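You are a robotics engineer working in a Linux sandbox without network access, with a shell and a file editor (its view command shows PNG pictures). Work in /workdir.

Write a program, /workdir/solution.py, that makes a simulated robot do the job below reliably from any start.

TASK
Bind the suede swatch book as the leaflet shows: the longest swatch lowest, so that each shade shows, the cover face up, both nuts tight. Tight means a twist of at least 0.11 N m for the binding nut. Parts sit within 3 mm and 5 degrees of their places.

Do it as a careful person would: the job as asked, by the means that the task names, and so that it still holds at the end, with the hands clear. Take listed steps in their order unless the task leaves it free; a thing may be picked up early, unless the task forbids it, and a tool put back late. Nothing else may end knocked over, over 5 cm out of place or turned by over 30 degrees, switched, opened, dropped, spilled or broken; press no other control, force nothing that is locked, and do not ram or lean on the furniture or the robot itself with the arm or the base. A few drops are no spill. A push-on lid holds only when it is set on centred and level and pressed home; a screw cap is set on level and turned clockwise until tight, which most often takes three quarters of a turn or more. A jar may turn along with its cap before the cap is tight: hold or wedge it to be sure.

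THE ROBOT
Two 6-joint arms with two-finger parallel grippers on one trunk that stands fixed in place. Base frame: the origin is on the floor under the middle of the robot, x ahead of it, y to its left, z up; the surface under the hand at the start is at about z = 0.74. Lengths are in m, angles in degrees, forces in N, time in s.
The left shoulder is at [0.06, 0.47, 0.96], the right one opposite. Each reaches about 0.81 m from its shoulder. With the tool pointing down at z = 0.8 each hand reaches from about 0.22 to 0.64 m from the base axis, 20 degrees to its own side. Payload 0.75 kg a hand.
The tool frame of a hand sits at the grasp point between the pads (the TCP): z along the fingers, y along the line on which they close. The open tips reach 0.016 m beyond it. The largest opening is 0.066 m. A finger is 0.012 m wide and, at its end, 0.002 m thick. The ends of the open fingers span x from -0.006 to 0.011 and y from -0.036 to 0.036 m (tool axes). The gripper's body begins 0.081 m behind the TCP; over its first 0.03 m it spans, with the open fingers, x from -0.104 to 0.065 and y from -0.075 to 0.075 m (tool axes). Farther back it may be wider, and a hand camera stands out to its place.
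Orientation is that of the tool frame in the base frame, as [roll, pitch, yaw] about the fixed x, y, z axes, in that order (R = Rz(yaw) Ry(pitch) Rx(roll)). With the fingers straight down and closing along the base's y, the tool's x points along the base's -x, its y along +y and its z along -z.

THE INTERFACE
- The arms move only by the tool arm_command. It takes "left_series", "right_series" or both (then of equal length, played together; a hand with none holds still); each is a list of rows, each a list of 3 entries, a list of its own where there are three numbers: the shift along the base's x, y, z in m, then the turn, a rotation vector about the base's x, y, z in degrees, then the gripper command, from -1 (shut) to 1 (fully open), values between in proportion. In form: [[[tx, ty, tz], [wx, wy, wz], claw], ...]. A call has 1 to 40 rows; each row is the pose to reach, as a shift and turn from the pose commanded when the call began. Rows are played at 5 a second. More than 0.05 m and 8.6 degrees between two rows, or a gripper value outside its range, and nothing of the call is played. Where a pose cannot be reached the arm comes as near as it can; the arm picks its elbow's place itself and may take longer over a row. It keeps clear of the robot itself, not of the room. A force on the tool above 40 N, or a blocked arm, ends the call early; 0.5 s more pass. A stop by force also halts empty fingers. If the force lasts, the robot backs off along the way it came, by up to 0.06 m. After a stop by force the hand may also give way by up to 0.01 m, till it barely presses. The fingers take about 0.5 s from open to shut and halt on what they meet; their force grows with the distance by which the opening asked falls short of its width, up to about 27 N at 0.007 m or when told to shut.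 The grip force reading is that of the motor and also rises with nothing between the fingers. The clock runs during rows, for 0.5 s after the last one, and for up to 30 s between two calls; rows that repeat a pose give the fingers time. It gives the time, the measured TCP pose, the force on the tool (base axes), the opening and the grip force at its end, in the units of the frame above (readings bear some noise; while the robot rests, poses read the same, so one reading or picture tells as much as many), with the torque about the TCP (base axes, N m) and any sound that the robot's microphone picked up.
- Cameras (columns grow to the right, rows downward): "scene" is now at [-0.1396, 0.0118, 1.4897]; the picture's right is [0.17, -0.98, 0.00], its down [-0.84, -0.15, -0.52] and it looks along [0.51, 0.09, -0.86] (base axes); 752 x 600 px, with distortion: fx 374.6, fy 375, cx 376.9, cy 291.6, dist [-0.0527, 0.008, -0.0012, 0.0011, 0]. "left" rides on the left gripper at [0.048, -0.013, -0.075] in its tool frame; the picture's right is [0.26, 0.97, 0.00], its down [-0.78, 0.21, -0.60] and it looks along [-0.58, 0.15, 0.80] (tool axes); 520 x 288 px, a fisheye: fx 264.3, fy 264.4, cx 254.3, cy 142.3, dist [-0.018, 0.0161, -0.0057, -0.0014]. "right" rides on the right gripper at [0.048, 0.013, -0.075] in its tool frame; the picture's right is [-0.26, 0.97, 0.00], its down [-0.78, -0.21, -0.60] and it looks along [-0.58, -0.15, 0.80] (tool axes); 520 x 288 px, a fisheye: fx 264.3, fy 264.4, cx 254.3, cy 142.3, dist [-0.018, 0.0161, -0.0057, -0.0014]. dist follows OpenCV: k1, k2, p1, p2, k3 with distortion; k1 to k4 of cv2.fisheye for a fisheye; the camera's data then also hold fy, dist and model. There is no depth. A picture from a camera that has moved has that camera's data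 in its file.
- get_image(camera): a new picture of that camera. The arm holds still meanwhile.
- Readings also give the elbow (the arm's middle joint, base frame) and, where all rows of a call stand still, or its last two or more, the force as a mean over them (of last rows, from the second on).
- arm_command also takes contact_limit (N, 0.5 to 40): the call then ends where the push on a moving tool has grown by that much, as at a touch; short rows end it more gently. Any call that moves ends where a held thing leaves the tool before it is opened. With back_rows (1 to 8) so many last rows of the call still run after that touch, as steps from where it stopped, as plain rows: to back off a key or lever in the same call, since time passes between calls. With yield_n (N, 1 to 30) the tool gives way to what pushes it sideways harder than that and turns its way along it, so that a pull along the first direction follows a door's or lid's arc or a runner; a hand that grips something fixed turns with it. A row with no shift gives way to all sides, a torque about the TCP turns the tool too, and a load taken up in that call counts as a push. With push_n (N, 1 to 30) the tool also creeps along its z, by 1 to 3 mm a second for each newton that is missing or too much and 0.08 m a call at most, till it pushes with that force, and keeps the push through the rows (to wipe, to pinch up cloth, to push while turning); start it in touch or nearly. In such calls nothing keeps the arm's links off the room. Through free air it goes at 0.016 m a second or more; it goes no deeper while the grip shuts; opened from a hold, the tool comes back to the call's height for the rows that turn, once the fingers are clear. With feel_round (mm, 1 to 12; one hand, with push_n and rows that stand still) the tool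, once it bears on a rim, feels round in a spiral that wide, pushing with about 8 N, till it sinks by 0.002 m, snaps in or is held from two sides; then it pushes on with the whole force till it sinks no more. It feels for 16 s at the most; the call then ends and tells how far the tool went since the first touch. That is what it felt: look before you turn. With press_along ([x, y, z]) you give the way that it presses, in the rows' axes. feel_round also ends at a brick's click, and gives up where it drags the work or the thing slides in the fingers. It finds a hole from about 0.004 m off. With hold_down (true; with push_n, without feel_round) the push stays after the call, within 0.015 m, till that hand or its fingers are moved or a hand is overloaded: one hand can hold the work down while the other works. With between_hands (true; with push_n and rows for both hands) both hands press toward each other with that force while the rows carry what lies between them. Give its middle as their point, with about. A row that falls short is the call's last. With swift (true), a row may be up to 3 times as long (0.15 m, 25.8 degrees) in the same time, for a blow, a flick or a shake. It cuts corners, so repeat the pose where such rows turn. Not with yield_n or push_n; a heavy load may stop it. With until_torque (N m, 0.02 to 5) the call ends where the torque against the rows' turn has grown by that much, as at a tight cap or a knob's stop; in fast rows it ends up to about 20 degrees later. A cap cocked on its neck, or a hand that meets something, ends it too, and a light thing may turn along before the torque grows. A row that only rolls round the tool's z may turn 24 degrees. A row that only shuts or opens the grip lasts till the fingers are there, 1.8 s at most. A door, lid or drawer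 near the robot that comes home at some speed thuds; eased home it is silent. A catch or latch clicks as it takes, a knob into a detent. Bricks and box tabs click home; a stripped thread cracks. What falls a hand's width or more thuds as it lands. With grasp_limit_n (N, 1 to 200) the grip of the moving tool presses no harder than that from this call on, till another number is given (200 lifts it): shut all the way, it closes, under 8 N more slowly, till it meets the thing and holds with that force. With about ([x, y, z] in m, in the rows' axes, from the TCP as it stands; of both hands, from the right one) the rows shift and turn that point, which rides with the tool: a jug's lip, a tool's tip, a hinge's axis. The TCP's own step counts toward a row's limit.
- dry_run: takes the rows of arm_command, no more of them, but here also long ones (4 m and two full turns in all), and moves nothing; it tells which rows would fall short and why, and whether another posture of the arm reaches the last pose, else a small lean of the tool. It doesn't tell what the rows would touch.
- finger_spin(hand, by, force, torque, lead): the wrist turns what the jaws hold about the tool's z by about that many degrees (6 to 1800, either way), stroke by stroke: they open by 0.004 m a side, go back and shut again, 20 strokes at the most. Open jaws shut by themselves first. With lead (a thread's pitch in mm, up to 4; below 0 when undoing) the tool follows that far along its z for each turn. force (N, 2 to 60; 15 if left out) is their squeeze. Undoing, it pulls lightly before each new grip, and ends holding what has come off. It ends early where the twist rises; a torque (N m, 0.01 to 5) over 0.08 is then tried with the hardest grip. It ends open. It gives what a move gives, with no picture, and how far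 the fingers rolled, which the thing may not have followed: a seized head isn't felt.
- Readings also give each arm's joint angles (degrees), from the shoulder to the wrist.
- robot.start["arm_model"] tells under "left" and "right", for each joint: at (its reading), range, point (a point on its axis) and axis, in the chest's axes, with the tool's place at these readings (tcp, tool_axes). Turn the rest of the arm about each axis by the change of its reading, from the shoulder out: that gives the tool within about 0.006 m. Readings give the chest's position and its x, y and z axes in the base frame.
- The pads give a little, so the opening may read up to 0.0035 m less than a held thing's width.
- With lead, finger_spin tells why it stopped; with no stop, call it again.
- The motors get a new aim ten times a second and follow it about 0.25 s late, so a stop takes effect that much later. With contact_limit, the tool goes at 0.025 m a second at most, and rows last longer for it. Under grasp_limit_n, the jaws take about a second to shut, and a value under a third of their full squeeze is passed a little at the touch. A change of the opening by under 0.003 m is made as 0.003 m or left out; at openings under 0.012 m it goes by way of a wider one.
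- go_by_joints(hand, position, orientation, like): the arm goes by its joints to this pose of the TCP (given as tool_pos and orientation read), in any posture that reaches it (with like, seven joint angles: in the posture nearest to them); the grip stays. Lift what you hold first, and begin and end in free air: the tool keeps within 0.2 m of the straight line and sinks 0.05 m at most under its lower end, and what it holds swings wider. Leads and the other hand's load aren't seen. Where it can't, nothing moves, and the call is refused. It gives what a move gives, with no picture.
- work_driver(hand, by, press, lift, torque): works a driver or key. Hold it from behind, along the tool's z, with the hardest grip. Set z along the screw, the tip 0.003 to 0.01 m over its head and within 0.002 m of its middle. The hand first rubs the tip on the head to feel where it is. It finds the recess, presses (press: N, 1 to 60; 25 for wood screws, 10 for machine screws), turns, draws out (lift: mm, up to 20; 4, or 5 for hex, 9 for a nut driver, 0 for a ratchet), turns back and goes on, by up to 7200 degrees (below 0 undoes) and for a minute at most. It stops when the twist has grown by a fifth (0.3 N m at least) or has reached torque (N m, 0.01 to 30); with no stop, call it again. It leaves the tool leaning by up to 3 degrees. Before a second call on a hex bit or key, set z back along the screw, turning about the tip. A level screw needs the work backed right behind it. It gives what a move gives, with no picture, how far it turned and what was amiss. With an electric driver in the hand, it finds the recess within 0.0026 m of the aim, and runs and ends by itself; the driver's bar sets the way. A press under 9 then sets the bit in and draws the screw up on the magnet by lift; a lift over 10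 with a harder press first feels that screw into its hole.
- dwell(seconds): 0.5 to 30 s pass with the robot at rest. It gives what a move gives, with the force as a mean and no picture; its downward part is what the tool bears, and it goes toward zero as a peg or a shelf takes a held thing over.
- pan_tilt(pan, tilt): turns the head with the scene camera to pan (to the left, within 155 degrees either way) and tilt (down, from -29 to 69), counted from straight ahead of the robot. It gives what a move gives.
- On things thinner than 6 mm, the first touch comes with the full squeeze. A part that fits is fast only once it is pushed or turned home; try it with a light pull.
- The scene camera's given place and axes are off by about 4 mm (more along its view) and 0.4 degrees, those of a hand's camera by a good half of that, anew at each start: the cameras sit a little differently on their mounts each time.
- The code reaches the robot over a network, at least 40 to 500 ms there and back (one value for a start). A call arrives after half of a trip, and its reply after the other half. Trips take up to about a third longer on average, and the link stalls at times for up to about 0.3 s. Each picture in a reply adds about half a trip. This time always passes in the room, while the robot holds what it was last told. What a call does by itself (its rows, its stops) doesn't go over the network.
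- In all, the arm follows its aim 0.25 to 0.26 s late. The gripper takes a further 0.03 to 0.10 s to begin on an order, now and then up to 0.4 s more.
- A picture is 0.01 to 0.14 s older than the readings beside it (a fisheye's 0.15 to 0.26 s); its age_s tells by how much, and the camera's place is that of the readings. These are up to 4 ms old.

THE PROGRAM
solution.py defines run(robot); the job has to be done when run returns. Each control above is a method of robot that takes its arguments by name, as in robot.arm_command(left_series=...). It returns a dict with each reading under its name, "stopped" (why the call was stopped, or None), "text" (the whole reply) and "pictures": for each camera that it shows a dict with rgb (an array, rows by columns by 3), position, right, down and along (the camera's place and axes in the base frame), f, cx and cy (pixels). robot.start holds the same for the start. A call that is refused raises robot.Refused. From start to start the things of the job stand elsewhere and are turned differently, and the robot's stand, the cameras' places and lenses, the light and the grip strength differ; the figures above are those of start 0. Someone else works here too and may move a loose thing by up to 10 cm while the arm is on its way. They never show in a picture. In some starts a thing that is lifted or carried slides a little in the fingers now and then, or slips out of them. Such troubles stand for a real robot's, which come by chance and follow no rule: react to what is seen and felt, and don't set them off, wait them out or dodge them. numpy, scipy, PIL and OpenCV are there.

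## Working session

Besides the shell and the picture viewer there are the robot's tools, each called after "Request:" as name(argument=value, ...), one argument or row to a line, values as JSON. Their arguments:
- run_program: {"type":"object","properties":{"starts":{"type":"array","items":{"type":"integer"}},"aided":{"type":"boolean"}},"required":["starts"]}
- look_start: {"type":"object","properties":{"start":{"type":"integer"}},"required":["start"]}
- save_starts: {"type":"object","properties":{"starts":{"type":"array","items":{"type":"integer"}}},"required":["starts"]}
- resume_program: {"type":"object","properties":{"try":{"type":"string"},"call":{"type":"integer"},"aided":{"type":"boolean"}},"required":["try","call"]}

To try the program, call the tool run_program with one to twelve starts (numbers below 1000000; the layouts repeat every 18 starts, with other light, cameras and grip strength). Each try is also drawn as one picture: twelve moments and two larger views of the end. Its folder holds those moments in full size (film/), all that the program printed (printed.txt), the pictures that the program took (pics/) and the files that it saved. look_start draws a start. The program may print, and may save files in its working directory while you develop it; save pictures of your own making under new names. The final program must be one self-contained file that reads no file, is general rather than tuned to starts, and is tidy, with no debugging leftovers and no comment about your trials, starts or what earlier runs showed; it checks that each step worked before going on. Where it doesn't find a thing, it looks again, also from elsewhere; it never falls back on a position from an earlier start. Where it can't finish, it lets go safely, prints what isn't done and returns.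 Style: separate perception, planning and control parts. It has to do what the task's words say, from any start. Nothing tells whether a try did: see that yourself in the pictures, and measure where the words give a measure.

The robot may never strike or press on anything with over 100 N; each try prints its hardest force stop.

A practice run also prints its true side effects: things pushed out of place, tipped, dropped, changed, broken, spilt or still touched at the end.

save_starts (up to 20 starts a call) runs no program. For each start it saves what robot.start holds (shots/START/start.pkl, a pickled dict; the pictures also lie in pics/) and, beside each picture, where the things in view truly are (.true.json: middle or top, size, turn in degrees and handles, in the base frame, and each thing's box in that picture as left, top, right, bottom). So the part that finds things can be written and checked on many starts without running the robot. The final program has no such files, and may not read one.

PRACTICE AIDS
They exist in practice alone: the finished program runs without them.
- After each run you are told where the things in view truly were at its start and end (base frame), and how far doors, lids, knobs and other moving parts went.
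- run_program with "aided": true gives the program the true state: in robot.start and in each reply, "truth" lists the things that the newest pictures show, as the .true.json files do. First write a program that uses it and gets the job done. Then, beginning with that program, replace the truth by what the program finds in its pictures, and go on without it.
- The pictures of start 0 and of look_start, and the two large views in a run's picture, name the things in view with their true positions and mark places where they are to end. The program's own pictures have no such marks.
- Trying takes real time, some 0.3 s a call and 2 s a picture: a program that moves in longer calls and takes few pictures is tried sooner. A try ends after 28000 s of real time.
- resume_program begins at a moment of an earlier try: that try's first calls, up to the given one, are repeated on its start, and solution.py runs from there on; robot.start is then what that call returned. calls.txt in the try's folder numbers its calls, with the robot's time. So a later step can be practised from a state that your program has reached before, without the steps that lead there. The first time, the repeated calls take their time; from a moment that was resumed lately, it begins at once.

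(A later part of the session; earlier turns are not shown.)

```bash
cd /workdir; cat src/f_locate.py
```

```text
# ======================================================================================
# Perception: exact poses from a hand's camera
# ======================================================================================

LYING = (0.01, 0.01, 0.0005, 0.004, 0.004, 0.1)      # how far a fit may move a thing that lies level
ANY_WAY = (0.004, 0.003, 0.004, 0.06, 0.12, 0.06)    # and one that may be tilted


def supported(fit, *demands):
    """Whether each demand, a least support and then its groups, is met."""
    return all(fit.support(*groups) >= least for least, *groups in demands)


def shows_flat(fit):
    return supported(fit, (0.3, LEFT_EDGE), (0.3, RIGHT_EDGE), (0.45, LEFT_EDGE, RIGHT_EDGE), (0.25, FIRST, SECOND))


def find_flat(view, part, guess, reach):
    """A loose flat part within reach of guess, or None."""
    if reach:
        middle = shift(part.middle)
        steps = steps_within(reach, reach, yaw=0.1, pitch=max(0.0015, reach / 12))
        guess = likeliest(view, part.outline, guess, middle @ steps @ inverse(middle), 2.5)
    for spread in (LYING, ANY_WAY):
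        fit = Fit([view], part.outline, guess, spread, (7, 5, 4, 3, 2, 2))
        if shows_flat(fit):
            return fit.frame
    return None


def with_load(view):
    """The view with what the fingers hold no longer counted as being in the way."""
    view = copy.copy(view)
    view.hidden = view.fingers
    return view


def find_held(view, part, guess):
    """The flat part between the fingers, which may have slid or nodded there; or None."""
    view = with_load(view)
    fit = Fit([view], part.outline, guess, ANY_WAY)
    if not (shows_flat(fit) and fit.support(FIRST, SECOND) > 0.45):
        guess = likeliest(view, part.outline, guess, steps_within(0.015, 0, 0.003, nod=0.35))
        fit = max(fit, Fit([view], part.outline, guess, ANY_WAY), key=lambda one: np.nan_to_num(one.support()))
    return fit.frame if shows_flat(fit) else None


def find_book(view, top, guess, reach, posts=(0, 1)):
    """The book's frame when the given part lies uppermost and the given posts are bare, or None."""
    outline, guess = book_outline(top, posts), guess @ shift(z=top_of(top))
    steps = steps_within(reach, reach, yaw=min(0.12, 12 * reach), pitch=max(0.001, reach / 12))
    fit = Fit([view], outline, likeliest(view, outline, guess, steps, 2.5), LYING, (5, 4, 3, 2, 2))
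    ends = (0.35, HEAD_EDGE, TAIL_EDGE) if top is PLATE else (0.27, FIRST, SECOND)
    if not supported(fit, (0.35, LEFT_EDGE, RIGHT_EDGE), ends, *((0.15, FIRST + post) for post in posts)):
        return None
    return levelled(fit.frame @ shift(z=(POST_HEIGHT - top_of(top)) / 2), MAT_Z)


def height_above_seat(view, part, book):
    """How far the uppermost part lies above its place in the book, at its holes."""
    seat = book @ shift(z=top_of(part))
    guess = likeliest(view, part.sides, seat @ shift(z=0.004), steps_within(z=0.006, nod=0.1))
    return Fit([view], part.sides, guess, (0.001, 0.001, 0.004, 0.03, 0.06, 0.02)).frame[2, 3] - seat[2, 3]


def find_nut(view, guess, reach):
    """A nut that stands at the height of guess, or None."""
    view = with_load(view)
    if reach:
        guess = likeliest(view, nut_outline, guess, steps_within(reach, reach, pitch=max(0.001, reach / 20)), 2.5)
    fit = Fit([view], nut_outline, guess, (0.004, 0.004, 0.0002, 0.003, 0.003, 1e-4))
    return fit.frame if supported(fit, (0.5, 0), (0.5, 0, 1), (0.2, 1)) else None


def find_nut_on_post(views, guess):
    """A nut at any height, from views of opposite sides; or None."""
    steps = steps_within(0.006, 0.006)
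    guess = likeliest(views[-1], nut_outline, guess, steps, 2.5)
    fit = Fit(views, nut_outline, guess, (0.004, 0.004, 0.003, 0.003, 0.003, 1e-4))
    return shift(*fit.frame[:3, 3]) if supported(fit, (0.4, 0), (0.4, 0, 1)) else None
```

```bash
cd /workdir; cat src/h_plan.py
```

```text
# ======================================================================================
# Planning: what stands on the bench, and the room that a hand takes
# ======================================================================================

TIP = np.array([0.0047, 0, 0.0165])      # midway between the fingertips, in the tool's frame
CARRY_Z = MAT_Z + POST_HEIGHT + 0.03     # fingertips and loads travel at least this high
HOPELESS = 60.0                          # a plan that costs more isn't tried
STROKE = np.radians(310)                 # how far the wrist rolls at one go
SPARE = 0.016                            # the jaws open this much wider than what they take


class Block:
    """A box between two corners in a frame; lean shears it along x as it rises."""

    def __init__(self, frame, low, high, lean=0.0):
        self.frame, self.low, self.high, self.lean = frame, np.array(low), np.array(high), lean

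    def clearance(self, points):
        local = apply(inverse(self.frame), points)
        local[..., 0] -= self.lean * local[..., 2]
        return np.maximum(self.low - local, local - self.high).max(-1)

    def footprint(self):
        return apply(self.frame, lattice_of(*zip(self.low[:2], self.high[:2]), [0]))[:, :2]


def flat_block(part, frame):
    return Block(frame, (part.head, -part.width / 2, -part.thick), (part.tail, part.width / 2, 0))


def flat_points(part):
    return lattice_of(np.linspace(part.head, part.tail, 13), np.linspace(-0.5, 0.5, 3) * part.width, [-part.thick])


def stand_under(part, frame):
    """The base and the two rails on which a part is laid out."""
    middle = levelled(frame @ shift(part.middle), MAT_Z)
    length, width, rail, gauge = (0.17, 0.04, 0.0055, 0.0135) if part is PLATE else (0.09, 0.075, 0.01, 0.028)
    return [Block(middle, (-length / 2, -width / 2, 0), (length / 2, width / 2, 0.006))] + [
        Block(middle, (x - rail / 2, -width / 2, 0), (x + rail / 2, width / 2, part.rest - MAT_Z)) for x in (-gauge, gauge)]


def finger_points(opening):
    rows = []
    for side in (-1, 1):
        near, far, outer, back = finger_corners(opening, side)
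        edges = np.vstack([np.linspace(near, far, 3), np.linspace(near, outer, 6), np.linspace(far, back, 6)])
        rows += [edges, edges + [0, side * 0.002, 0]]
    return np.vstack(rows)


BODY = np.vstack([lattice_of(np.linspace(-0.035, 0.035, 4), np.linspace(-0.075, 0.075, 8), [-0.075]),
                  lattice_of([-0.035, 0.035], [-0.075, 0.075], [-0.13]),
                  lattice_of(np.linspace(-0.11, -0.05, 4), [-0.025, 0, 0.025], [-0.081]),
                  lattice_of([-0.11, 0.065], [-0.025, 0.025], [-0.135, -0.072]),
                  lattice_of([-0.04, 0.04], [-0.04, 0.04], [-0.2])])


def hand_points(arm):
    """Points all over the hand and the flat part that it may hold, in the tool's frame."""
    load = [apply(arm.held[1], flat_points(arm.held[0]))] if arm.held and arm.held[0] in PILE else []
    return np.vstack([BODY, finger_points(arm.width)] + load)


class Bench:
    """Where things are believed to be, in the world frame."""

    def __init__(self):
        self.leaflet = self.book = None
        self.top = BOARD
        self.loose = {}          # the frames of the flat parts that aren't in the book or in a hand
        self.nuts = []           # those of the nuts on the mat
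        self.bare_posts = [0, 1]
        self.stands = {}         # the blocks on which each flat part was laid out

    def shift(self, offset):
        self.leaflet, self.book = offset @ self.leaflet, offset @ self.book
        self.loose = {part: offset @ frame for part, frame in self.loose.items()}
        self.nuts = [offset @ nut for nut in self.nuts]
        for blocks in self.stands.values():
            for block in blocks:
                block.frame = offset @ block.frame

    def tall_blocks(self):
        wide, high = LEAFLET_SIZE
        return [Block(self.leaflet, (-0.005, -wide / 2, 0), (0.14, wide / 2, high), LEAFLET_LEAN),
                Block(self.leaflet, (0.135, -1, 0), (1, 1, 1))]

    def book_blocks(self):
        pile = PILE[:PILE.index(self.top) + 1]
        posts = Block(self.book, (HOLE_X[0] - 0.006, -0.006, 0), (HOLE_X[1] + 0.006, 0.006, POST_HEIGHT + 0.004))
        return [posts] + [flat_block(part, self.book @ shift(z=top_of(part))) for part in pile]

    def blocks(self, without=None, book=True):
        """Everything that a hand must keep clear of, but for one flat part or nut."""
        blocks = self.tall_blocks() + [block for stand in self.stands.values() for block in stand]
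        blocks += [flat_block(part, frame) for part, frame in self.loose.items() if part is not without]
        blocks += [Block(nut, (-0.01, -0.01, 0), (0.01, 0.01, NUT_HEIGHT)) for nut in self.nuts if nut is not without]
        return blocks + (self.book_blocks() if book else [])

    def bears(self, stand):
        """Whether a flat part lies over a stand."""
        return any(stand[0].clearance(levelled(frame @ shift(part.middle), MAT_Z)[:3, 3][None])[0] < 0.02
                   for part, frame in self.loose.items())

    def on_table(self, points):
        """Which points lie among the things that are known to stand on the table."""
        known = [block for stand in self.stands.values() for block in stand] + self.book_blocks()
        hull = cv2.convexHull(np.vstack([block.footprint() for block in known]).astype(np.float32))[:, 0]
        edges, spokes = np.roll(hull, -1, 0) - hull, points[..., None, :2] - hull
        inside = (edges[:, 0] * spokes[..., 1] - edges[:, 1] * spokes[..., 0]) / np.linalg.norm(edges, axis=1)
        return inside.min(-1) > -0.015


def clearance(blocks, points):
    """The least room between some blocks and each set of points."""
    low, high = points.reshape(-1, 3).min(0), points.reshape(-1, 3).max(0)
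    room = np.full(points.shape[:-2], 0.05)
    for block in blocks:
        corners = block.footprint()
        if (corners.min(0) < high[:2] + 0.05).all() and (corners.max(0) > low[:2] - 0.05).all():
            room = np.minimum(room, block.clearance(points).min(-1))
    return room


# ======================================================================================
# Planning: grasps, places and ways
# ======================================================================================

def over(value, easy, scale):
    return (np.maximum(value - easy, 0) / scale) ** 2


def hand_pose(x, y, z, yaw, lean=0.0, cant=0.0):
    """The tool's pose for fingertips at x, y, z, with the camera toward yaw and the hand leaning away from it."""
    x, y, z, yaw, lean, cant = np.broadcast_arrays(x, y, z, yaw, lean, cant)
    rotation = about(2, yaw) @ about(0, cant) @ about(1, -lean) @ np.diag([1.0, -1, -1])
    return pose(rotation, np.stack([x, y, z], -1)) @ shift(*-TIP)


def posture_cost(arm, tools):
    """A stretched arm moves coarsely; a straight wrist or a joint near its limit is no better."""
    joints = arm.calibration.joints(tools)
    stretch, margin = arm.kin.stretch(joints + arm.calibration.values[:6]), arm.kin.margin(joints)
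    cost = over(stretch, 0.5, 0.045) + over(-joints[..., 4], -0.8, 0.25) + over(-margin, -0.25, 0.1)
    return np.where((stretch < 0.594) & (margin > 0.1) & (joints[..., 4] > 0.33), cost, np.inf)


def crowding_cost(blocks, tools, opening):
    body = apply(tools, BODY)
    room = np.minimum(clearance(blocks, body), body[..., 2].min(-1) - MAT_Z)
    fingers = clearance(blocks, apply(tools, finger_points(opening)))
    return over(-room, -0.015, 0.006) + over(-fingers, -0.004, 0.0018)


def lies_on_mat(part, frame):
    return frame[2, 3] - part.thick < MAT_Z + 0.006


def flat_grasps(part, on_mat, places=None):
    """Grasps across a flat part by its edges, in the part's frame, and how little each is liked."""
    if places is None:
        places = [0] if part is PLATE else np.arange(-0.024, min(part.tail - 0.015, 0.065), 0.004)
    cants = np.radians([0, -6, 6, -12, 12] if part is PLATE and not on_mat else [0])
    x, yaw, lean, cant = lattice_of(places, [0, np.pi], np.radians([-10, 0, 10, 20, 25, 30]), cants).T
    depth = -0.0004 - 0.005 * np.abs(np.sin(lean)) if on_mat else 0.0012 + np.abs(np.sin(cant)) * part.width / 2
    ahead = -x * np.cos(yaw)
    cost = (((lean - 0.38) / 0.4) ** 2 + (cant / 0.15) ** 2 + (x / 0.05) ** 2 + ((x - part.middle) / 0.09) ** 2
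            + over(ahead, 0.015, 0.02))
    return hand_pose(x, 0, -part.thick - depth, yaw, lean, cant), cost


def best_transfer(bench, arms, part, frame, goal, book=True):
    """The cheapest (cost, arm, grasp) that takes a flat part from frame to goal; book says if it's in the way there."""
    grasps, liking = flat_grasps(part, on_mat=lies_on_mat(part, frame))
    opening, best = part.width + SPARE, (np.inf, None, None)
    here, there = bench.blocks(part, book=part is not BOARD), bench.blocks(part, book=book)
    for arm in arms:
        cost = liking + 0.5 * posture_cost(arm, frame @ grasps) + posture_cost(arm, goal @ grasps)
        able = np.isfinite(cost)
        if able.any():
            cost[able] += (crowding_cost(here, frame @ grasps[able], opening)
                           + crowding_cost(there, goal @ grasps[able], opening))
            best = min(best, (cost.min(), arm, grasps[np.argmin(cost)]), key=lambda option: option[0])
    return best


def seat_of(book, part):
    """Where a part is let go on the posts: a little above its place, for the fingertips reach below it."""
    return book @ shift(z=top_of(part) + 0.005)


def best_binding(bench, arms, part, frame):
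    """The cheapest (cost, arm, grasp, frame) that takes a flat part to the posts; the plate fits either way round."""
    ends = [frame, part.reversed(frame)] if part is PLATE else [frame]
    options = [(*best_transfer(bench, arms, part, end, seat_of(bench.book, part), book=False), end) for end in ends]
    return min(options, key=lambda option: option[0])


def best_staging(bench, arms, part, frame):
    """(arm, grasp, goal) that sets a flat part down where it can be taken to the posts from, or None."""
    empty = [stand[0].frame for owner, stand in bench.stands.items()
             if (owner is PLATE) == (part is PLATE) and not bench.bears(stand)]
    goals = [spot @ flat_pose(0, 0, part.rest - MAT_Z + part.thick, yaw) @ shift(-part.middle)
             for spot in empty for yaw in (0, np.pi)]
    on_mat, _ = free_frames(bench, part, part, book=True)
    grasps, liking = flat_grasps(part, True, [0.0])
    reach = sum(np.minimum((liking + posture_cost(arm, on_mat[:, None] @ grasps)).min(1), 50) for arm in arms)
    best, least = None, HOPELESS
    for goal in goals + list(on_mat[np.argsort(reach)[:60:4]]):
        cost, arm, grasp = best_transfer(bench, arms, part, frame, goal)
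        if cost < least:
            cost += best_binding(bench, arms, part, goal)[0] + 3 * lies_on_mat(part, goal)
            if cost < least:
                best, least = (arm, grasp, goal), cost
    return best


def best_viewpoint(bench, arms, frame):
    """(arm, tool pose) for a look at a frame's origin from above."""
    yaw = np.arange(12) * np.pi / 6
    tools = hand_pose(frame[0, 3] + 0.03 * np.cos(yaw), frame[1, 3] + 0.03 * np.sin(yaw), CARRY_Z + 0.02, yaw, 0.35)
    crowding = crowding_cost(bench.blocks(), tools, Arm.OPENING)
    costs = np.array([posture_cost(arm, tools) + crowding for arm in arms])
    arm, tool = np.unravel_index(np.argmin(costs), costs.shape)
    return arms[arm], tools[tool]


def side_viewpoint(bench, arm, over_posts):
    """A tool pose near the one given, from which the camera sees both posts past the fingers and their load."""
    x, y, z, yaw = lattice_of(np.arange(-0.075, 0.076, 0.015), np.arange(-0.105, 0.106, 0.015), [0.03, 0.05, 0.07],
                              np.radians([0, -30, 30, -60, 60])).T
    tools = bench.book @ flat_pose(x, y, z, yaw) @ inverse(bench.book) @ over_posts
    into_camera = inverse(tools @ arm.calibration.mount) @ bench.book
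    low = top_of(bench.top)

    def hidden(points):
        return 1 - arm.last_view.shows(arm.last_view.image_of(apply(into_camera, points)), 5).mean(1)
    around_posts = lattice_of([-0.031, -0.015, 0.015, 0.031], [-0.008, 0.008], [(low + POST_HEIGHT) / 2, POST_HEIGHT])
    edges = lattice_of(np.linspace(-0.04, 0.05, 7), [-0.026, 0.026], [low])
    swing = np.abs(arm.calibration.joints(tools) - arm.calibration.joints(over_posts)).max(1)
    cost = (30 * hidden(around_posts) + 6 * hidden(edges) + (x ** 2 + y ** 2 + z ** 2) / 0.1 ** 2 + yaw ** 2
            + 0.3 * posture_cost(arm, tools) + over(swing, 1.4, 0.05))
    best = np.argsort(cost)[:200]
    room = clearance(bench.tall_blocks(), apply(tools[best], hand_points(arm)))
    return tools[best[np.argmin(cost[best] + over(-room, -0.025, 0.005))]]


def upright_cost(arm, places):
    """The cost of a hand that points straight down at the given places, whichever way it's rolled."""
    outward = np.arctan2(*(places - arm.kin.shoulder)[..., 1::-1].T).T
    costs = [posture_cost(arm, pose(about(2, outward + yaw) @ np.diag([1.0, -1, -1]), places)) for yaw in (0, np.pi)]
    return np.minimum(*costs)


def nut_grasps(leans):
    """Grasps of a nut from all round, in its frame. An upright hand has the nut close to its own axis."""
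    yaw, lean = lattice_of(np.arange(24) * np.pi / 12, np.radians(leans)).T
    return hand_pose(0.003 * np.cos(yaw), 0.003 * np.sin(yaw), 0.002 + 0.005 * np.abs(np.sin(lean)), yaw, lean), lean


def best_nut_grasp(bench, arm, nut, leans):
    """The cheapest (cost, grasp) of a nut that stands on the mat."""
    grasps, lean = nut_grasps(leans)
    cost = (0.5 * posture_cost(arm, nut @ grasps) + (lean / 0.5) ** 2
            + crowding_cost(bench.blocks(nut), nut @ grasps, NUT.width + SPARE))
    return cost.min(), grasps[np.argmin(cost)]


def wound_back(arm, frame, point):
    """The frame turned about its z so that a hand which brings point there has a full clockwise stroke before it."""
    frames = frame @ pose(about(2, np.arange(72) * np.pi / 36))
    return frames[np.argmin(np.abs(arm.calibration.joints(frames @ inverse(point))[:, 5] - STROKE / 2))]


def free_frames(bench, part, without, book):
    """Frames in which a flat part could lie on the mat with room to spare."""
    x, y, yaw = lattice_of(np.arange(0.27, 0.56, 0.012), np.arange(-0.2, 0.4, 0.012), np.arange(24) * np.pi / 12).T
    frames = flat_pose(x, y, MAT_Z + part.thick, yaw)
    frames = frames[bench.on_table(apply(frames, part.corners())).all(1)]
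    points = apply(frames, flat_points(part) + [0, 0, 0.002])
    room = clearance([Block(block.frame, block.low - [0, 0, 0.03], block.high + [0, 0, 0.03], block.lean)
                      for block in bench.blocks(without, book)], points)
    return frames[room > 0.012], room[room > 0.012]


def book_costs(bench, arms, books):
    """How awkward the rest of the job would be with the book in each of the given frames."""
    total = np.zeros(len(books))
    for part, frame in bench.loose.items():
        grasps, liking = flat_grasps(part, False, [0] if part is PLATE else [-0.012, min(part.middle, 0.04)])
        cheapest = np.full(len(books), 14.0)
        for arm in arms:
            ends = [frame, part.reversed(frame)] if part is PLATE else [frame]
            taking = liking + 0.5 * np.min([posture_cost(arm, end @ grasps) for end in ends], 0)
            able = taking < 10
            if able.any():
                placing = posture_cost(arm, seat_of(books, part)[:, None] @ grasps[able])
                cheapest = np.minimum(cheapest, (taking[able] + placing).min(1))
        total += cheapest
    for x in HOLE_X:
        tips = (books @ shift(x, 0, POST_HEIGHT))[:, :3, 3]
        total += 3 * np.minimum(np.min([upright_cost(arm, tips) for arm in arms], 0), 30)
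    return total


def better_place_for_board(bench, arms):
    """(arm, grasp, goal) for a move of the bare board that is worth its trouble, or None."""
    board = bench.book @ shift(z=BOARD.thick)
    frames, room = free_frames(bench, BOARD, None, book=False)
    books = frames @ shift(z=-BOARD.thick)
    moves = np.linalg.norm((books - bench.book)[:, :2, 3], axis=1) / 0.1 + np.abs(wrap(yaw_of(books) - yaw_of(board))) / 2
    costs = book_costs(bench, arms, books) + moves + over(-room, -0.025, 0.01)
    staying = book_costs(bench, arms, bench.book[None])[0]
    for index in np.argsort(costs)[:12]:
        if costs[index] + 8 < staying:
            cost, arm, grasp = best_transfer(bench, arms, BOARD, board, frames[index], book=False)
            if cost < 8:
                return arm, grasp, frames[index]
    return None


def way_between(arm, start, end, winding, pull_in, rise, count=41):
    """Tool poses along which the wrist swings round the shoulder while the hand keeps its lean."""
    s = np.linspace(0, 1, count)
    bulge = np.sin(np.pi * s)
    headings = [np.arctan2(tool[1, 1], tool[0, 1]) for tool in (start, end)]
    leans = [about(2, -heading) @ tool[:3, :3] for heading, tool in zip(headings, (start, end))]
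    sweep = wrap(headings[1] - headings[0]) + 2 * np.pi * winding
    easing = Rotation.from_rotvec(s[:, None] * turn_of(leans[1] @ leans[0].T)).as_matrix()
    rotations = about(2, headings[0] + s * sweep) @ easing @ leans[0]
    first, last = (complex(*(tool[:3, 3] - arm.kin.hand * tool[:3, 2] - arm.kin.shoulder)[:2]) for tool in (start, end))
    wrist = ((abs(first) + s * (abs(last) - abs(first)) - pull_in * bulge)
             * np.exp(1j * (np.angle(first) + s * np.angle(last / first))))
    places = np.stack([wrist.real, wrist.imag, 0 * s], 1) + arm.kin.shoulder + arm.kin.hand * rotations[:, :, 2]
    places[:, 2] = start[2, 3] + s * (end[2, 3] - start[2, 3]) + rise * bulge
    return pose(rotations, places)


def best_way(bench, arm, end):
    """Joints along a way through free air to the given tool pose, or None."""
    points, best, least = hand_points(arm), None, np.inf
    for winding, pull_in, rise in lattice_of([0, -1, 1], [0, 0.06, 0.13, -0.06], [0.01, 0.06, 0.14]):
        tools = way_between(arm, arm.tool, end, winding, pull_in, rise)
        joints = arm.calibration.joints(tools)
        if np.abs(np.diff(joints, axis=0)).max() > 0.6 or arm.kin.margin(joints[3:]).min() < 0.02:
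            continue
        room = clearance(bench.tall_blocks() + bench.book_blocks()[:1], apply(tools, points))
        wanted = np.minimum(0.025, min(room[0], room[-1]) + 0.04 * np.sin(np.linspace(0, np.pi, len(room))))
        cost = over(wanted - room, 0, 0.004).max() + 8 * abs(pull_in) + 8 * rise + over(-joints[:, 4].min(), -0.5, 0.2)
        if cost < least:
            best, least = joints, cost
    return best
```

```bash
cd /workdir; cat src/k_arm.py src/m_hands.py
```

```text
# ======================================================================================
# Control: one arm
# ======================================================================================

class Setback(Exception):
    """A step didn't work out, but the job may go on after a fresh look."""


class Arm:
    """Moves one arm in the world frame, allowing for the sag and the friction of its joints."""

    OPENING = 0.066
    FINE = [1, 3, 4, 5]      # shoulder and wrist: the joints that make short moves well
    STIFFNESS = np.array([43, 265, 227, 10, 37, 10.4])       # N m for each radian that a joint trails its aim

    def __init__(self, robot, side, lattice):
        self.robot, self.side, self.lattice = robot, side, lattice
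        start = robot.start
        self.kin = Kinematics(start['arm_model'][side], np.array(start['chest position']))
        self._read(start)
        self.calibration = Calibration(self.kin, inverse(self.kin.forward(self.joints)) @ self._picture().pose)
        self.extra_sag, self.extra_play = np.zeros(6), np.zeros(6)
        self.aim = self.joints + self._lag(self.joints, 0)
        self.aim_known = False
        self.claw = 1.0
        self.held = None         # or a thing and its frame in the tool's
        self.last_view = None

    # ---- state

    def _read(self, reply):
        self.reply = reply
        joints = np.radians(reply[self.side + '_joint angles'])[Kinematics.JOINTS]
        read = pose(Rotation.from_euler('xyz', reply[self.side + '_orientation'], degrees=True).as_matrix(),
                    reply[self.side + '_tool_pos'])
        self.joints = self._refined(joints, read, np.eye(4))
        self.width = reply[self.side + '_grip_width']
        self.force = np.array(reply[self.side + '_wrist_force'])
        self.torque = np.array(reply[self.side + '_wrist_torque'])

    def _refined(self, joints, read, mount):
        model = self.kin.forward(joints) @ mount
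        weighted = self.kin.jacobian(joints, model[:3, 3]).T * np.repeat([50.0, 1.0], 3)
        normal = weighted @ self.kin.jacobian(joints, model[:3, 3]) + 0.5 * np.eye(6)
        return joints + np.linalg.solve(normal, weighted @ gap(read, model))

    @property
    def tool(self):
        return self.calibration.tool(self.joints)

    def _lag(self, joints, heading):
        """How far the aim has to lie beyond joints that move the given ways (-1, 0 or 1)."""
        tool, _, points = self.kin.chain(joints)
        lever = -self.kin.jacobian(joints, (tool[:3, 3] + points[3]) / 2)[2]
        sag = np.array([0.02, 0.31, -0.46, 0, -0.04, 0]) - np.array([0, 3.17, 0, 5.25, 3.46, 0]) * lever
        play = np.array([0.33, 0.11, 0.36, 0.11, 0.03, 0.26]) + np.array([0, 1.25, 0, 1.34, 1.28, 0]) * np.abs(lever)
        return np.radians(sag + play * heading) + self.extra_sag + self.extra_play * heading

    # ---- commands

    def _play(self, aims, **options):
        """Plays joint aims as rows of the tool."""
        for first in range(0, len(aims), 40):
            origin = self.kin.forward(self.aim)
            steps = [gap(self.kin.forward(aim), origin) for aim in aims[first:first + 40]]
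            rows = [[step[:3].tolist(), np.degrees(step[3:]).tolist(), self.claw] for step in steps]
            self._read(self.robot.arm_command(**{self.side + '_series': rows}, **options))
            self.aim = aims[first:first + 40][-1]
            if self.reply['stopped']:
                self.aim, self.aim_known = self.joints + self._lag(self.joints, 0), False
                raise Setback('the %s arm was stopped: %s' % (self.side, self.reply['stopped']))

    def jump(self, joints):
        """Goes through free air by an absolute command, after which the aim is known exactly."""
        aim = joints + self._lag(joints, 0)
        tool = self.kin.forward(aim)
        self._read(self.robot.go_by_joints(
            hand=self.side, position=tool[:3, 3].tolist(), like=np.insert(np.degrees(aim), 2, 0).tolist(),
            orientation=Rotation.from_matrix(tool[:3, :3]).as_euler('xyz', degrees=True).tolist()))
        self.aim_known = not self.reply['stopped']
        self.aim = aim if self.aim_known else self.joints + self._lag(self.joints, 0)

    def follow(self, path, learn=False, **options):
        """Takes the joints through the readings in path, one a row."""
        before, aims, last = self.joints, [], self.joints
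        for joints in path:
            heading = np.clip((joints - last) / np.radians(0.03), -1, 1)
            aims.append(joints + self._lag(joints, heading))
            last = joints
        self._play(aims + aims[-1:], **options)
        if learn:
            slid = (np.abs(heading) == 1) & ((self.joints - before) * heading > np.radians(0.1))
            surprise = slid * np.clip(path[-1] - self.joints, -0.006, 0.006)
            self.extra_sag += 0.15 * surprise
            self.extra_play += 0.15 * surprise * heading

    def _spaced(self, at, step, angle):
        """Joints at(s) for s up to 1, close enough for rows of the given length and turn."""
        tools = [self.kin.forward(at(s)) for s in np.linspace(0, 1, 13)]
        moves = np.array([gap(b, a) for a, b in zip(tools, tools[1:])])
        count = 12 * max(np.linalg.norm(moves[:, :3], axis=1).max() / step,
                         np.linalg.norm(moves[:, 3:], axis=1).max() / np.radians(angle))
        count = int(np.ceil(max(count, 2)))
        return [at((i + 1) / count) for i in range(count)]

    def line(self, target, step=0.012, **options):
        """Moves the tool along a straight line."""
        start = self.tool
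        way = gap(target, start)
        self.follow(self._spaced(lambda s: self.calibration.joints(nudged(start, way * s)), step, 3), **options)

    def sweep(self, way, step=0.03):
        """Moves briskly along a way that is given by evenly spaced joints."""
        marks = np.linspace(0, 1, len(way))
        self.follow(self._spaced(lambda s: np.array([np.interp(s, marks, joint) for joint in way.T]), step, 6))

    def glide(self, target, point, step=0.0015, learn=True):
        """Brings point, a frame that rides on the tool, to the target's place and yaw; its tilt is left free."""
        joints, calibration = self.joints.copy(), self.calibration
        start = self.tool @ point
        way = gap(target, start)
        count = max(3, int(np.ceil(np.linalg.norm(way[:3]) / step)))
        path = []
        for row in range(1, count + 1):
            goal = nudged(start, way * row / count)
            for _ in range(2):
                slopes = calibration.jacobian(joints, point)[np.ix_([0, 1, 2, 5], self.FINE)]
                joints[self.FINE] += np.linalg.solve(slopes, gap(goal, calibration.tool(joints) @ point)[[0, 1, 2, 5]])
            path.append(joints.copy())
        self.follow(path, learn)

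    def jaws(self, width, force=None):
        self.claw = float(np.clip(2 * width / self.OPENING - 1, -1, 1))
        options = {} if force is None else {'grasp_limit_n': force}
        self._play([self.aim] * 2, **options)

    def relax(self):
        """Takes the load off the joints, so that the hand stays put when it lets go."""
        self._play([self.joints + self._lag(self.joints, 0)] * 2)

    def bear_down(self, force):
        """Presses the fingertips straight down on what they touch."""
        lever = -self.kin.jacobian(self.joints, apply(self.kin.forward(self.joints), TIP))[2]
        rest = self.joints + self._lag(self.joints, 0)
        self._play([rest + share * force * lever / self.STIFFNESS for share in (0.3, 0.6, 1, 1)])

    def roll(self, angle, step, **options):
        """Turns the last joint's aim alone; below zero, that is clockwise for a hand that points down."""
        count = int(np.ceil(abs(angle) / np.radians(step)))
        aims = [self.aim + [0, 0, 0, 0, 0, angle * row / count] for row in range(1, count + 1)]
        self._play(aims + aims[-1:], **options)

    @property
    def twist(self):
        """The clockwise torque that the last joint exerts, beyond its own friction."""
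        return (self.joints + self._lag(self.joints, -1) - self.aim)[5] * self.STIFFNESS[5]

    # ---- sight

    def _picture(self):
        return View(self.robot.get_image(camera=self.side)['pictures'][self.side])

    def look(self):
        """A picture from the hand, placed in the world frame; a fix on the grid improves the calibration."""
        view = self._picture()
        self.joints = self._refined(self.joints, view.pose, self.calibration.read_mount)
        view.pose = self.calibration.camera(self.joints)
        hide_fingers(view, self.tool, self.width)
        if self.held:
            hide_load(view, self.held[0], self.tool @ self.held[1])
        found = grid_fix(view, loose=len(self.calibration.fixes) < 3)
        camera = found and self.lattice.place(*found, view.pose, self.calibration)
        if camera is not None:
            self.calibration.add(self.joints, camera, found[1])
            view.pose, view.fixed = self.calibration.camera(self.joints), True
        self.last_view = view
        return view

    def measure_mount(self, views):
        """Finds where the camera sits on the hand from the outline of the open fingers."""
        calibration, outline = self.calibration, fingers_outline(self.width)
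        views = [copy.copy(view) for view in views]
        for view in views:
            view.pose, view.hidden = calibration.read_mount, 0 * view.hidden
        guess = likeliest(views[-1], lambda eye: outline, np.eye(4), steps_within(0.009, 0.006, 0.0105, pitch=0.0015), 3)
        fit = Fit(views, lambda eye: outline, guess, [0.005] * 3 + [0.002] * 3)
        if min(fit.support(0), fit.support(2)) < 0.5:
            return False
        calibration.mean[6:9] = gap(inverse(fit.frame) @ calibration.read_mount, calibration.read_mount)[:3]
        calibration.spread[6:9] = 0.0004
        return True


# ======================================================================================
# Control: getting about, looking round and handling flat parts
# ======================================================================================

def needed(found, what):
    if found is None:
        raise Setback(what)
    return found


def raised(tool, height=CARRY_Z):
    return shift(z=max(0.0, height - apply(tool, TIP)[2])) @ tool


class Hands:
    """Both arms at the bench. One works at a time, while the other waits out of the way."""

    EDGE_GRIP = 14           # N
    FIRM_GRIP = 25

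    def __init__(self, robot):
        self.robot, self.bench = robot, Bench()
        lattice = Lattice()
        self.arms = [Arm(robot, side, lattice) for side in ('left', 'right')]
        self.head_error = np.eye(4)
        self.working = None
        for arm in self.arms:
            arm.jump(arm.kin.solve(self._rest_pose(arm)))

    # ---- getting about

    @staticmethod
    def _rest_pose(arm):
        return hand_pose(*(arm.kin.shoulder + [0.18, 0, 0.075]), np.pi)

    def rise(self, arm):
        """Straight up to where the hand can travel."""
        goal = raised(arm.tool)
        if goal[2, 3] > arm.tool[2, 3] + 0.006:
            arm.line(goal, 0.008)
        if not arm.aim_known:
            arm.jump(arm.joints)

    def park(self):
        if self.working:
            self.travel(self.working, self._rest_pose(self.working))
            self.working = None

    def travel(self, arm, tool):
        if self.working is not arm:
            self.park()
            self.working = arm
        self.rise(arm)
        arm.sweep(needed(best_way(self.bench, arm, raised(tool)), 'there is no way for the %s arm' % arm.side))

    def lower(self, arm, target, point, heights):
        """Lets a frame that rides on the tool down onto the target by stages; gives what it still lacks."""
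        for height in heights:
            arm.glide(shift(z=height) @ target, point)
        return gap(shift(z=heights[-1]) @ target, arm.tool @ point)

    # ---- looking round

    def calibrate(self, arm):
        """Looks at the mat's grid in several postures, and at the fingers, to learn the arm's errors."""
        side = np.sign(arm.kin.shoulder[1])
        middle, views, mounted = 0.075 + 0.095 * side, [], False
        for across in (0.0, 0.06 * side, 0.12 * side):
            for x, z, yaw, lean in ((0.36, 0.865, 180, 0), (0.4, 0.845, -90, 25), (0.4, 0.845, 90, -10), (0.36, 0.845, 180, -15)):
                self.travel(arm, hand_pose(x, middle + across, z, np.radians(yaw * side), np.radians(lean)))
                views.append(arm.look())
                mounted = mounted or (len(views) >= 3 and arm.measure_mount(views[-3:]))
                if mounted and len(arm.calibration.fixes) >= 4:
                    return
        raise Setback('the %s arm could not be calibrated' % arm.side)

    def surveys(self):
        """Wide pictures of the bench, one after another: by the head, then by each hand from above."""
        self.park()
        for pan, tilt in ((10, 52), (-10, 50), (30, 50)):
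            self.robot.pan_tilt(pan=pan, tilt=tilt)
            view = View(self.robot.get_image(camera='scene')['pictures']['scene'])
            view.pose = self.head_error @ view.pose
            yield Survey(view, self.bench.leaflet)
        for arm in self.arms:
            for across in (0.25, 0.45):
                y = arm.kin.shoulder[1] - across * np.sign(arm.kin.shoulder[1])
                self.travel(arm, hand_pose(0.36, y, 0.97, np.pi))
                yield Survey(arm.look(), self.bench.leaflet)

    def sight_book(self, arm, reach):
        bench = self.bench
        book = find_book(arm.look(), bench.top, bench.book, reach, bench.bare_posts)
        bench.book = needed(book, 'the book is not where it was')

    # ---- flat parts

    def _feel_held(self, arm):
        """Sees how the part lies in the fingers by now."""
        part, frame = arm.held
        view = arm.look()
        if abs(arm.width - part.width) > 0.005:
            raise Setback('the %s is not in the hand' % part.name)
        frame = needed(find_held(view, part, arm.tool @ frame), 'the %s is askew in the hand' % part.name)
        arm.held = part, inverse(arm.tool) @ frame
        return arm.held[1]

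    def take_flat(self, arm, part, frame, grasp):
        tip = shift(*apply(grasp, TIP))
        arm.jaws(part.width + SPARE)
        self.travel(arm, frame @ grasp)
        frame = needed(find_flat(arm.look(), part, frame, 0.018), 'the %s is not where it was' % part.name)
        for _ in range(3):
            arm.line(shift(z=0.018) @ frame @ grasp, 0.006)
            frame = needed(find_flat(arm.look(), part, frame, 0), 'the %s has moved' % part.name)
            miss = self.lower(arm, frame @ tip, inverse(grasp) @ tip, (0.009, 0.004, 0))
            if np.linalg.norm(miss[:2]) < 0.003 and -0.0015 < miss[2] < 0.002:
                break
        else:
            raise Setback('the fingers do not get down beside the %s' % part.name)
        arm.held = part, inverse(arm.tool) @ frame
        arm.jaws(0, self.EDGE_GRIP)
        self.bench.loose.pop(part, None)
        self._feel_held(arm)
        arm.line(shift(z=0.012) @ arm.tool, 0.003)

    def _let_go(self, arm, width):
        arm.relax()
        arm.jaws(width)
        arm.held = None

    def lay_down(self, arm, goal):
        """Sets the flat part in the hand down in the given frame."""
        part, frame = arm.held
        self.travel(arm, goal @ inverse(frame))
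        arm.line(shift(z=0.018) @ goal @ inverse(frame), 0.006)
        frame = self._feel_held(arm)
        lowest = apply(goal @ inverse(frame), finger_points(arm.width))[:, 2].min()
        self.lower(arm, shift(z=max(0.0, MAT_Z - lowest)) @ goal, frame, (0.008, 0.003, 0))
        self._let_go(arm, part.width + SPARE)
        if part is BOARD:
            self.bench.book = levelled(goal, MAT_Z)
        else:
            self.bench.loose[part] = goal
        self.rise(arm)

    def _enter_posts(self, arm):
        """Lowers the part in the hand onto the posts; says whether they have gone into its holes."""
        part, frame = arm.held
        tips = self.bench.book @ shift(z=POST_HEIGHT + part.thick)
        holes = lattice_of(HOLE_X, [0], [-part.thick])

        def off_tips():
            return apply(arm.tool @ arm.held[1], holes) - apply(tips, holes)
        arm.line(shift(z=0.02) @ tips @ inverse(frame), 0.008)
        frame = self._feel_held(arm)
        for attempt in range(6):
            if attempt or tilt_of(arm.tool @ frame) > np.radians(2):
                arm.line(shift(z=0.02) @ tips @ inverse(frame), 0.005)
            self.lower(arm, tips, frame, (0.011, 0.006, 0.003))
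            if np.linalg.norm(off_tips()[:, :2], axis=1).max() < 0.0008 + 0.0001 * attempt:
                break
        arm.glide(shift(z=-0.006) @ tips, frame, learn=False)
        self._feel_held(arm)
        return off_tips()[:, 2].max() < -0.0025

    def put_on_posts(self, arm):
        bench, (part, _) = self.bench, arm.held
        for _ in range(4):
            over_posts = bench.book @ shift(z=POST_HEIGHT + part.thick) @ inverse(arm.held[1])
            self.travel(arm, side_viewpoint(bench, arm, over_posts))
            self.sight_book(arm, 0.012)
            if self._enter_posts(arm):
                break
        else:
            raise Setback('the %s does not go onto the posts' % part.name)
        frame = arm.held[1]
        below = -part.thick - apply(inverse(frame), finger_points(arm.width))[:, 2].min()
        arm.glide(bench.book @ shift(z=top_of(part) + max(below, 0) + 0.001), frame, 0.003, learn=False)
        self._let_go(arm, part.width + SPARE)
        arm.line(raised(arm.tool), 0.008)
        view = arm.look()
        bench.book = needed(find_book(view, part, bench.book, 0.008), 'the %s is not seen in the book' % part.name)
        bench.top = part
        return height_above_seat(view, part, bench.book)

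    # ---- nuts

    def _feel_nut(self, arm, guess):
        view = arm.look()
        if abs(arm.width - NUT.width) > 0.004:
            raise Setback('the nut is not in the hand')
        arm.held = NUT, inverse(arm.tool) @ needed(find_nut(view, guess, 0.003), 'the nut is askew in the hand')
        return arm.held[1]

    def take_nut(self, arm, nut, grasp):
        arm.jaws(NUT.width + SPARE)
        self.travel(arm, nut @ grasp)
        frame = needed(find_nut(arm.look(), nut, 0.018), 'the nut is not where it was')
        for _ in range(4):
            arm.line(shift(z=0.018) @ frame @ grasp, 0.006)
            frame = needed(find_nut(arm.look(), frame, 0), 'the nut has moved')
            miss = self.lower(arm, frame, inverse(grasp), (0.009, 0.004, 0))
            along, across = np.abs(miss[:3] @ arm.tool[:3, :2])
            if along < 0.0015 and across < 0.003 and abs(miss[2]) < 0.002:
                break
        else:
            raise Setback('the fingers do not get down beside the nut')
        arm.relax()
        arm.held = NUT, inverse(arm.tool) @ frame
        arm.jaws(0, self.FIRM_GRIP)
        self.bench.nuts = [other for other in self.bench.nuts if other is not nut]
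        self._feel_nut(arm, frame)
        arm.line(shift(z=0.012) @ arm.tool, 0.003)

    def _post_tip(self, post):
        return self.bench.book @ shift(HOLE_X[post], 0, POST_HEIGHT)

    def set_nut_on(self, arm, post):
        """Lowers the nut in the hand until the post has gone into its bore."""
        for _ in range(3):
            over_post = wound_back(arm, self._post_tip(post), arm.held[1]) @ inverse(arm.held[1])
            self.travel(arm, side_viewpoint(self.bench, arm, over_post))
            self.sight_book(arm, 0.012)
            tip = wound_back(arm, self._post_tip(post), arm.held[1])
            for attempt in range(5):
                arm.line(shift(z=0.02) @ tip @ inverse(arm.held[1]), 0.006)
                nut = self._feel_nut(arm, arm.tool @ arm.held[1]) if attempt == 0 else arm.held[1]
                if np.linalg.norm(self.lower(arm, tip, nut, (0.011, 0.006, 0.002))[:2]) < 0.0008 + 0.0001 * attempt:
                    arm.glide(shift(z=-0.003) @ tip, nut, learn=False)
                    if (arm.tool @ nut)[2, 3] < tip[2, 3] - 0.0013:
                        return
        raise Setback('the nut does not go onto the post')
```

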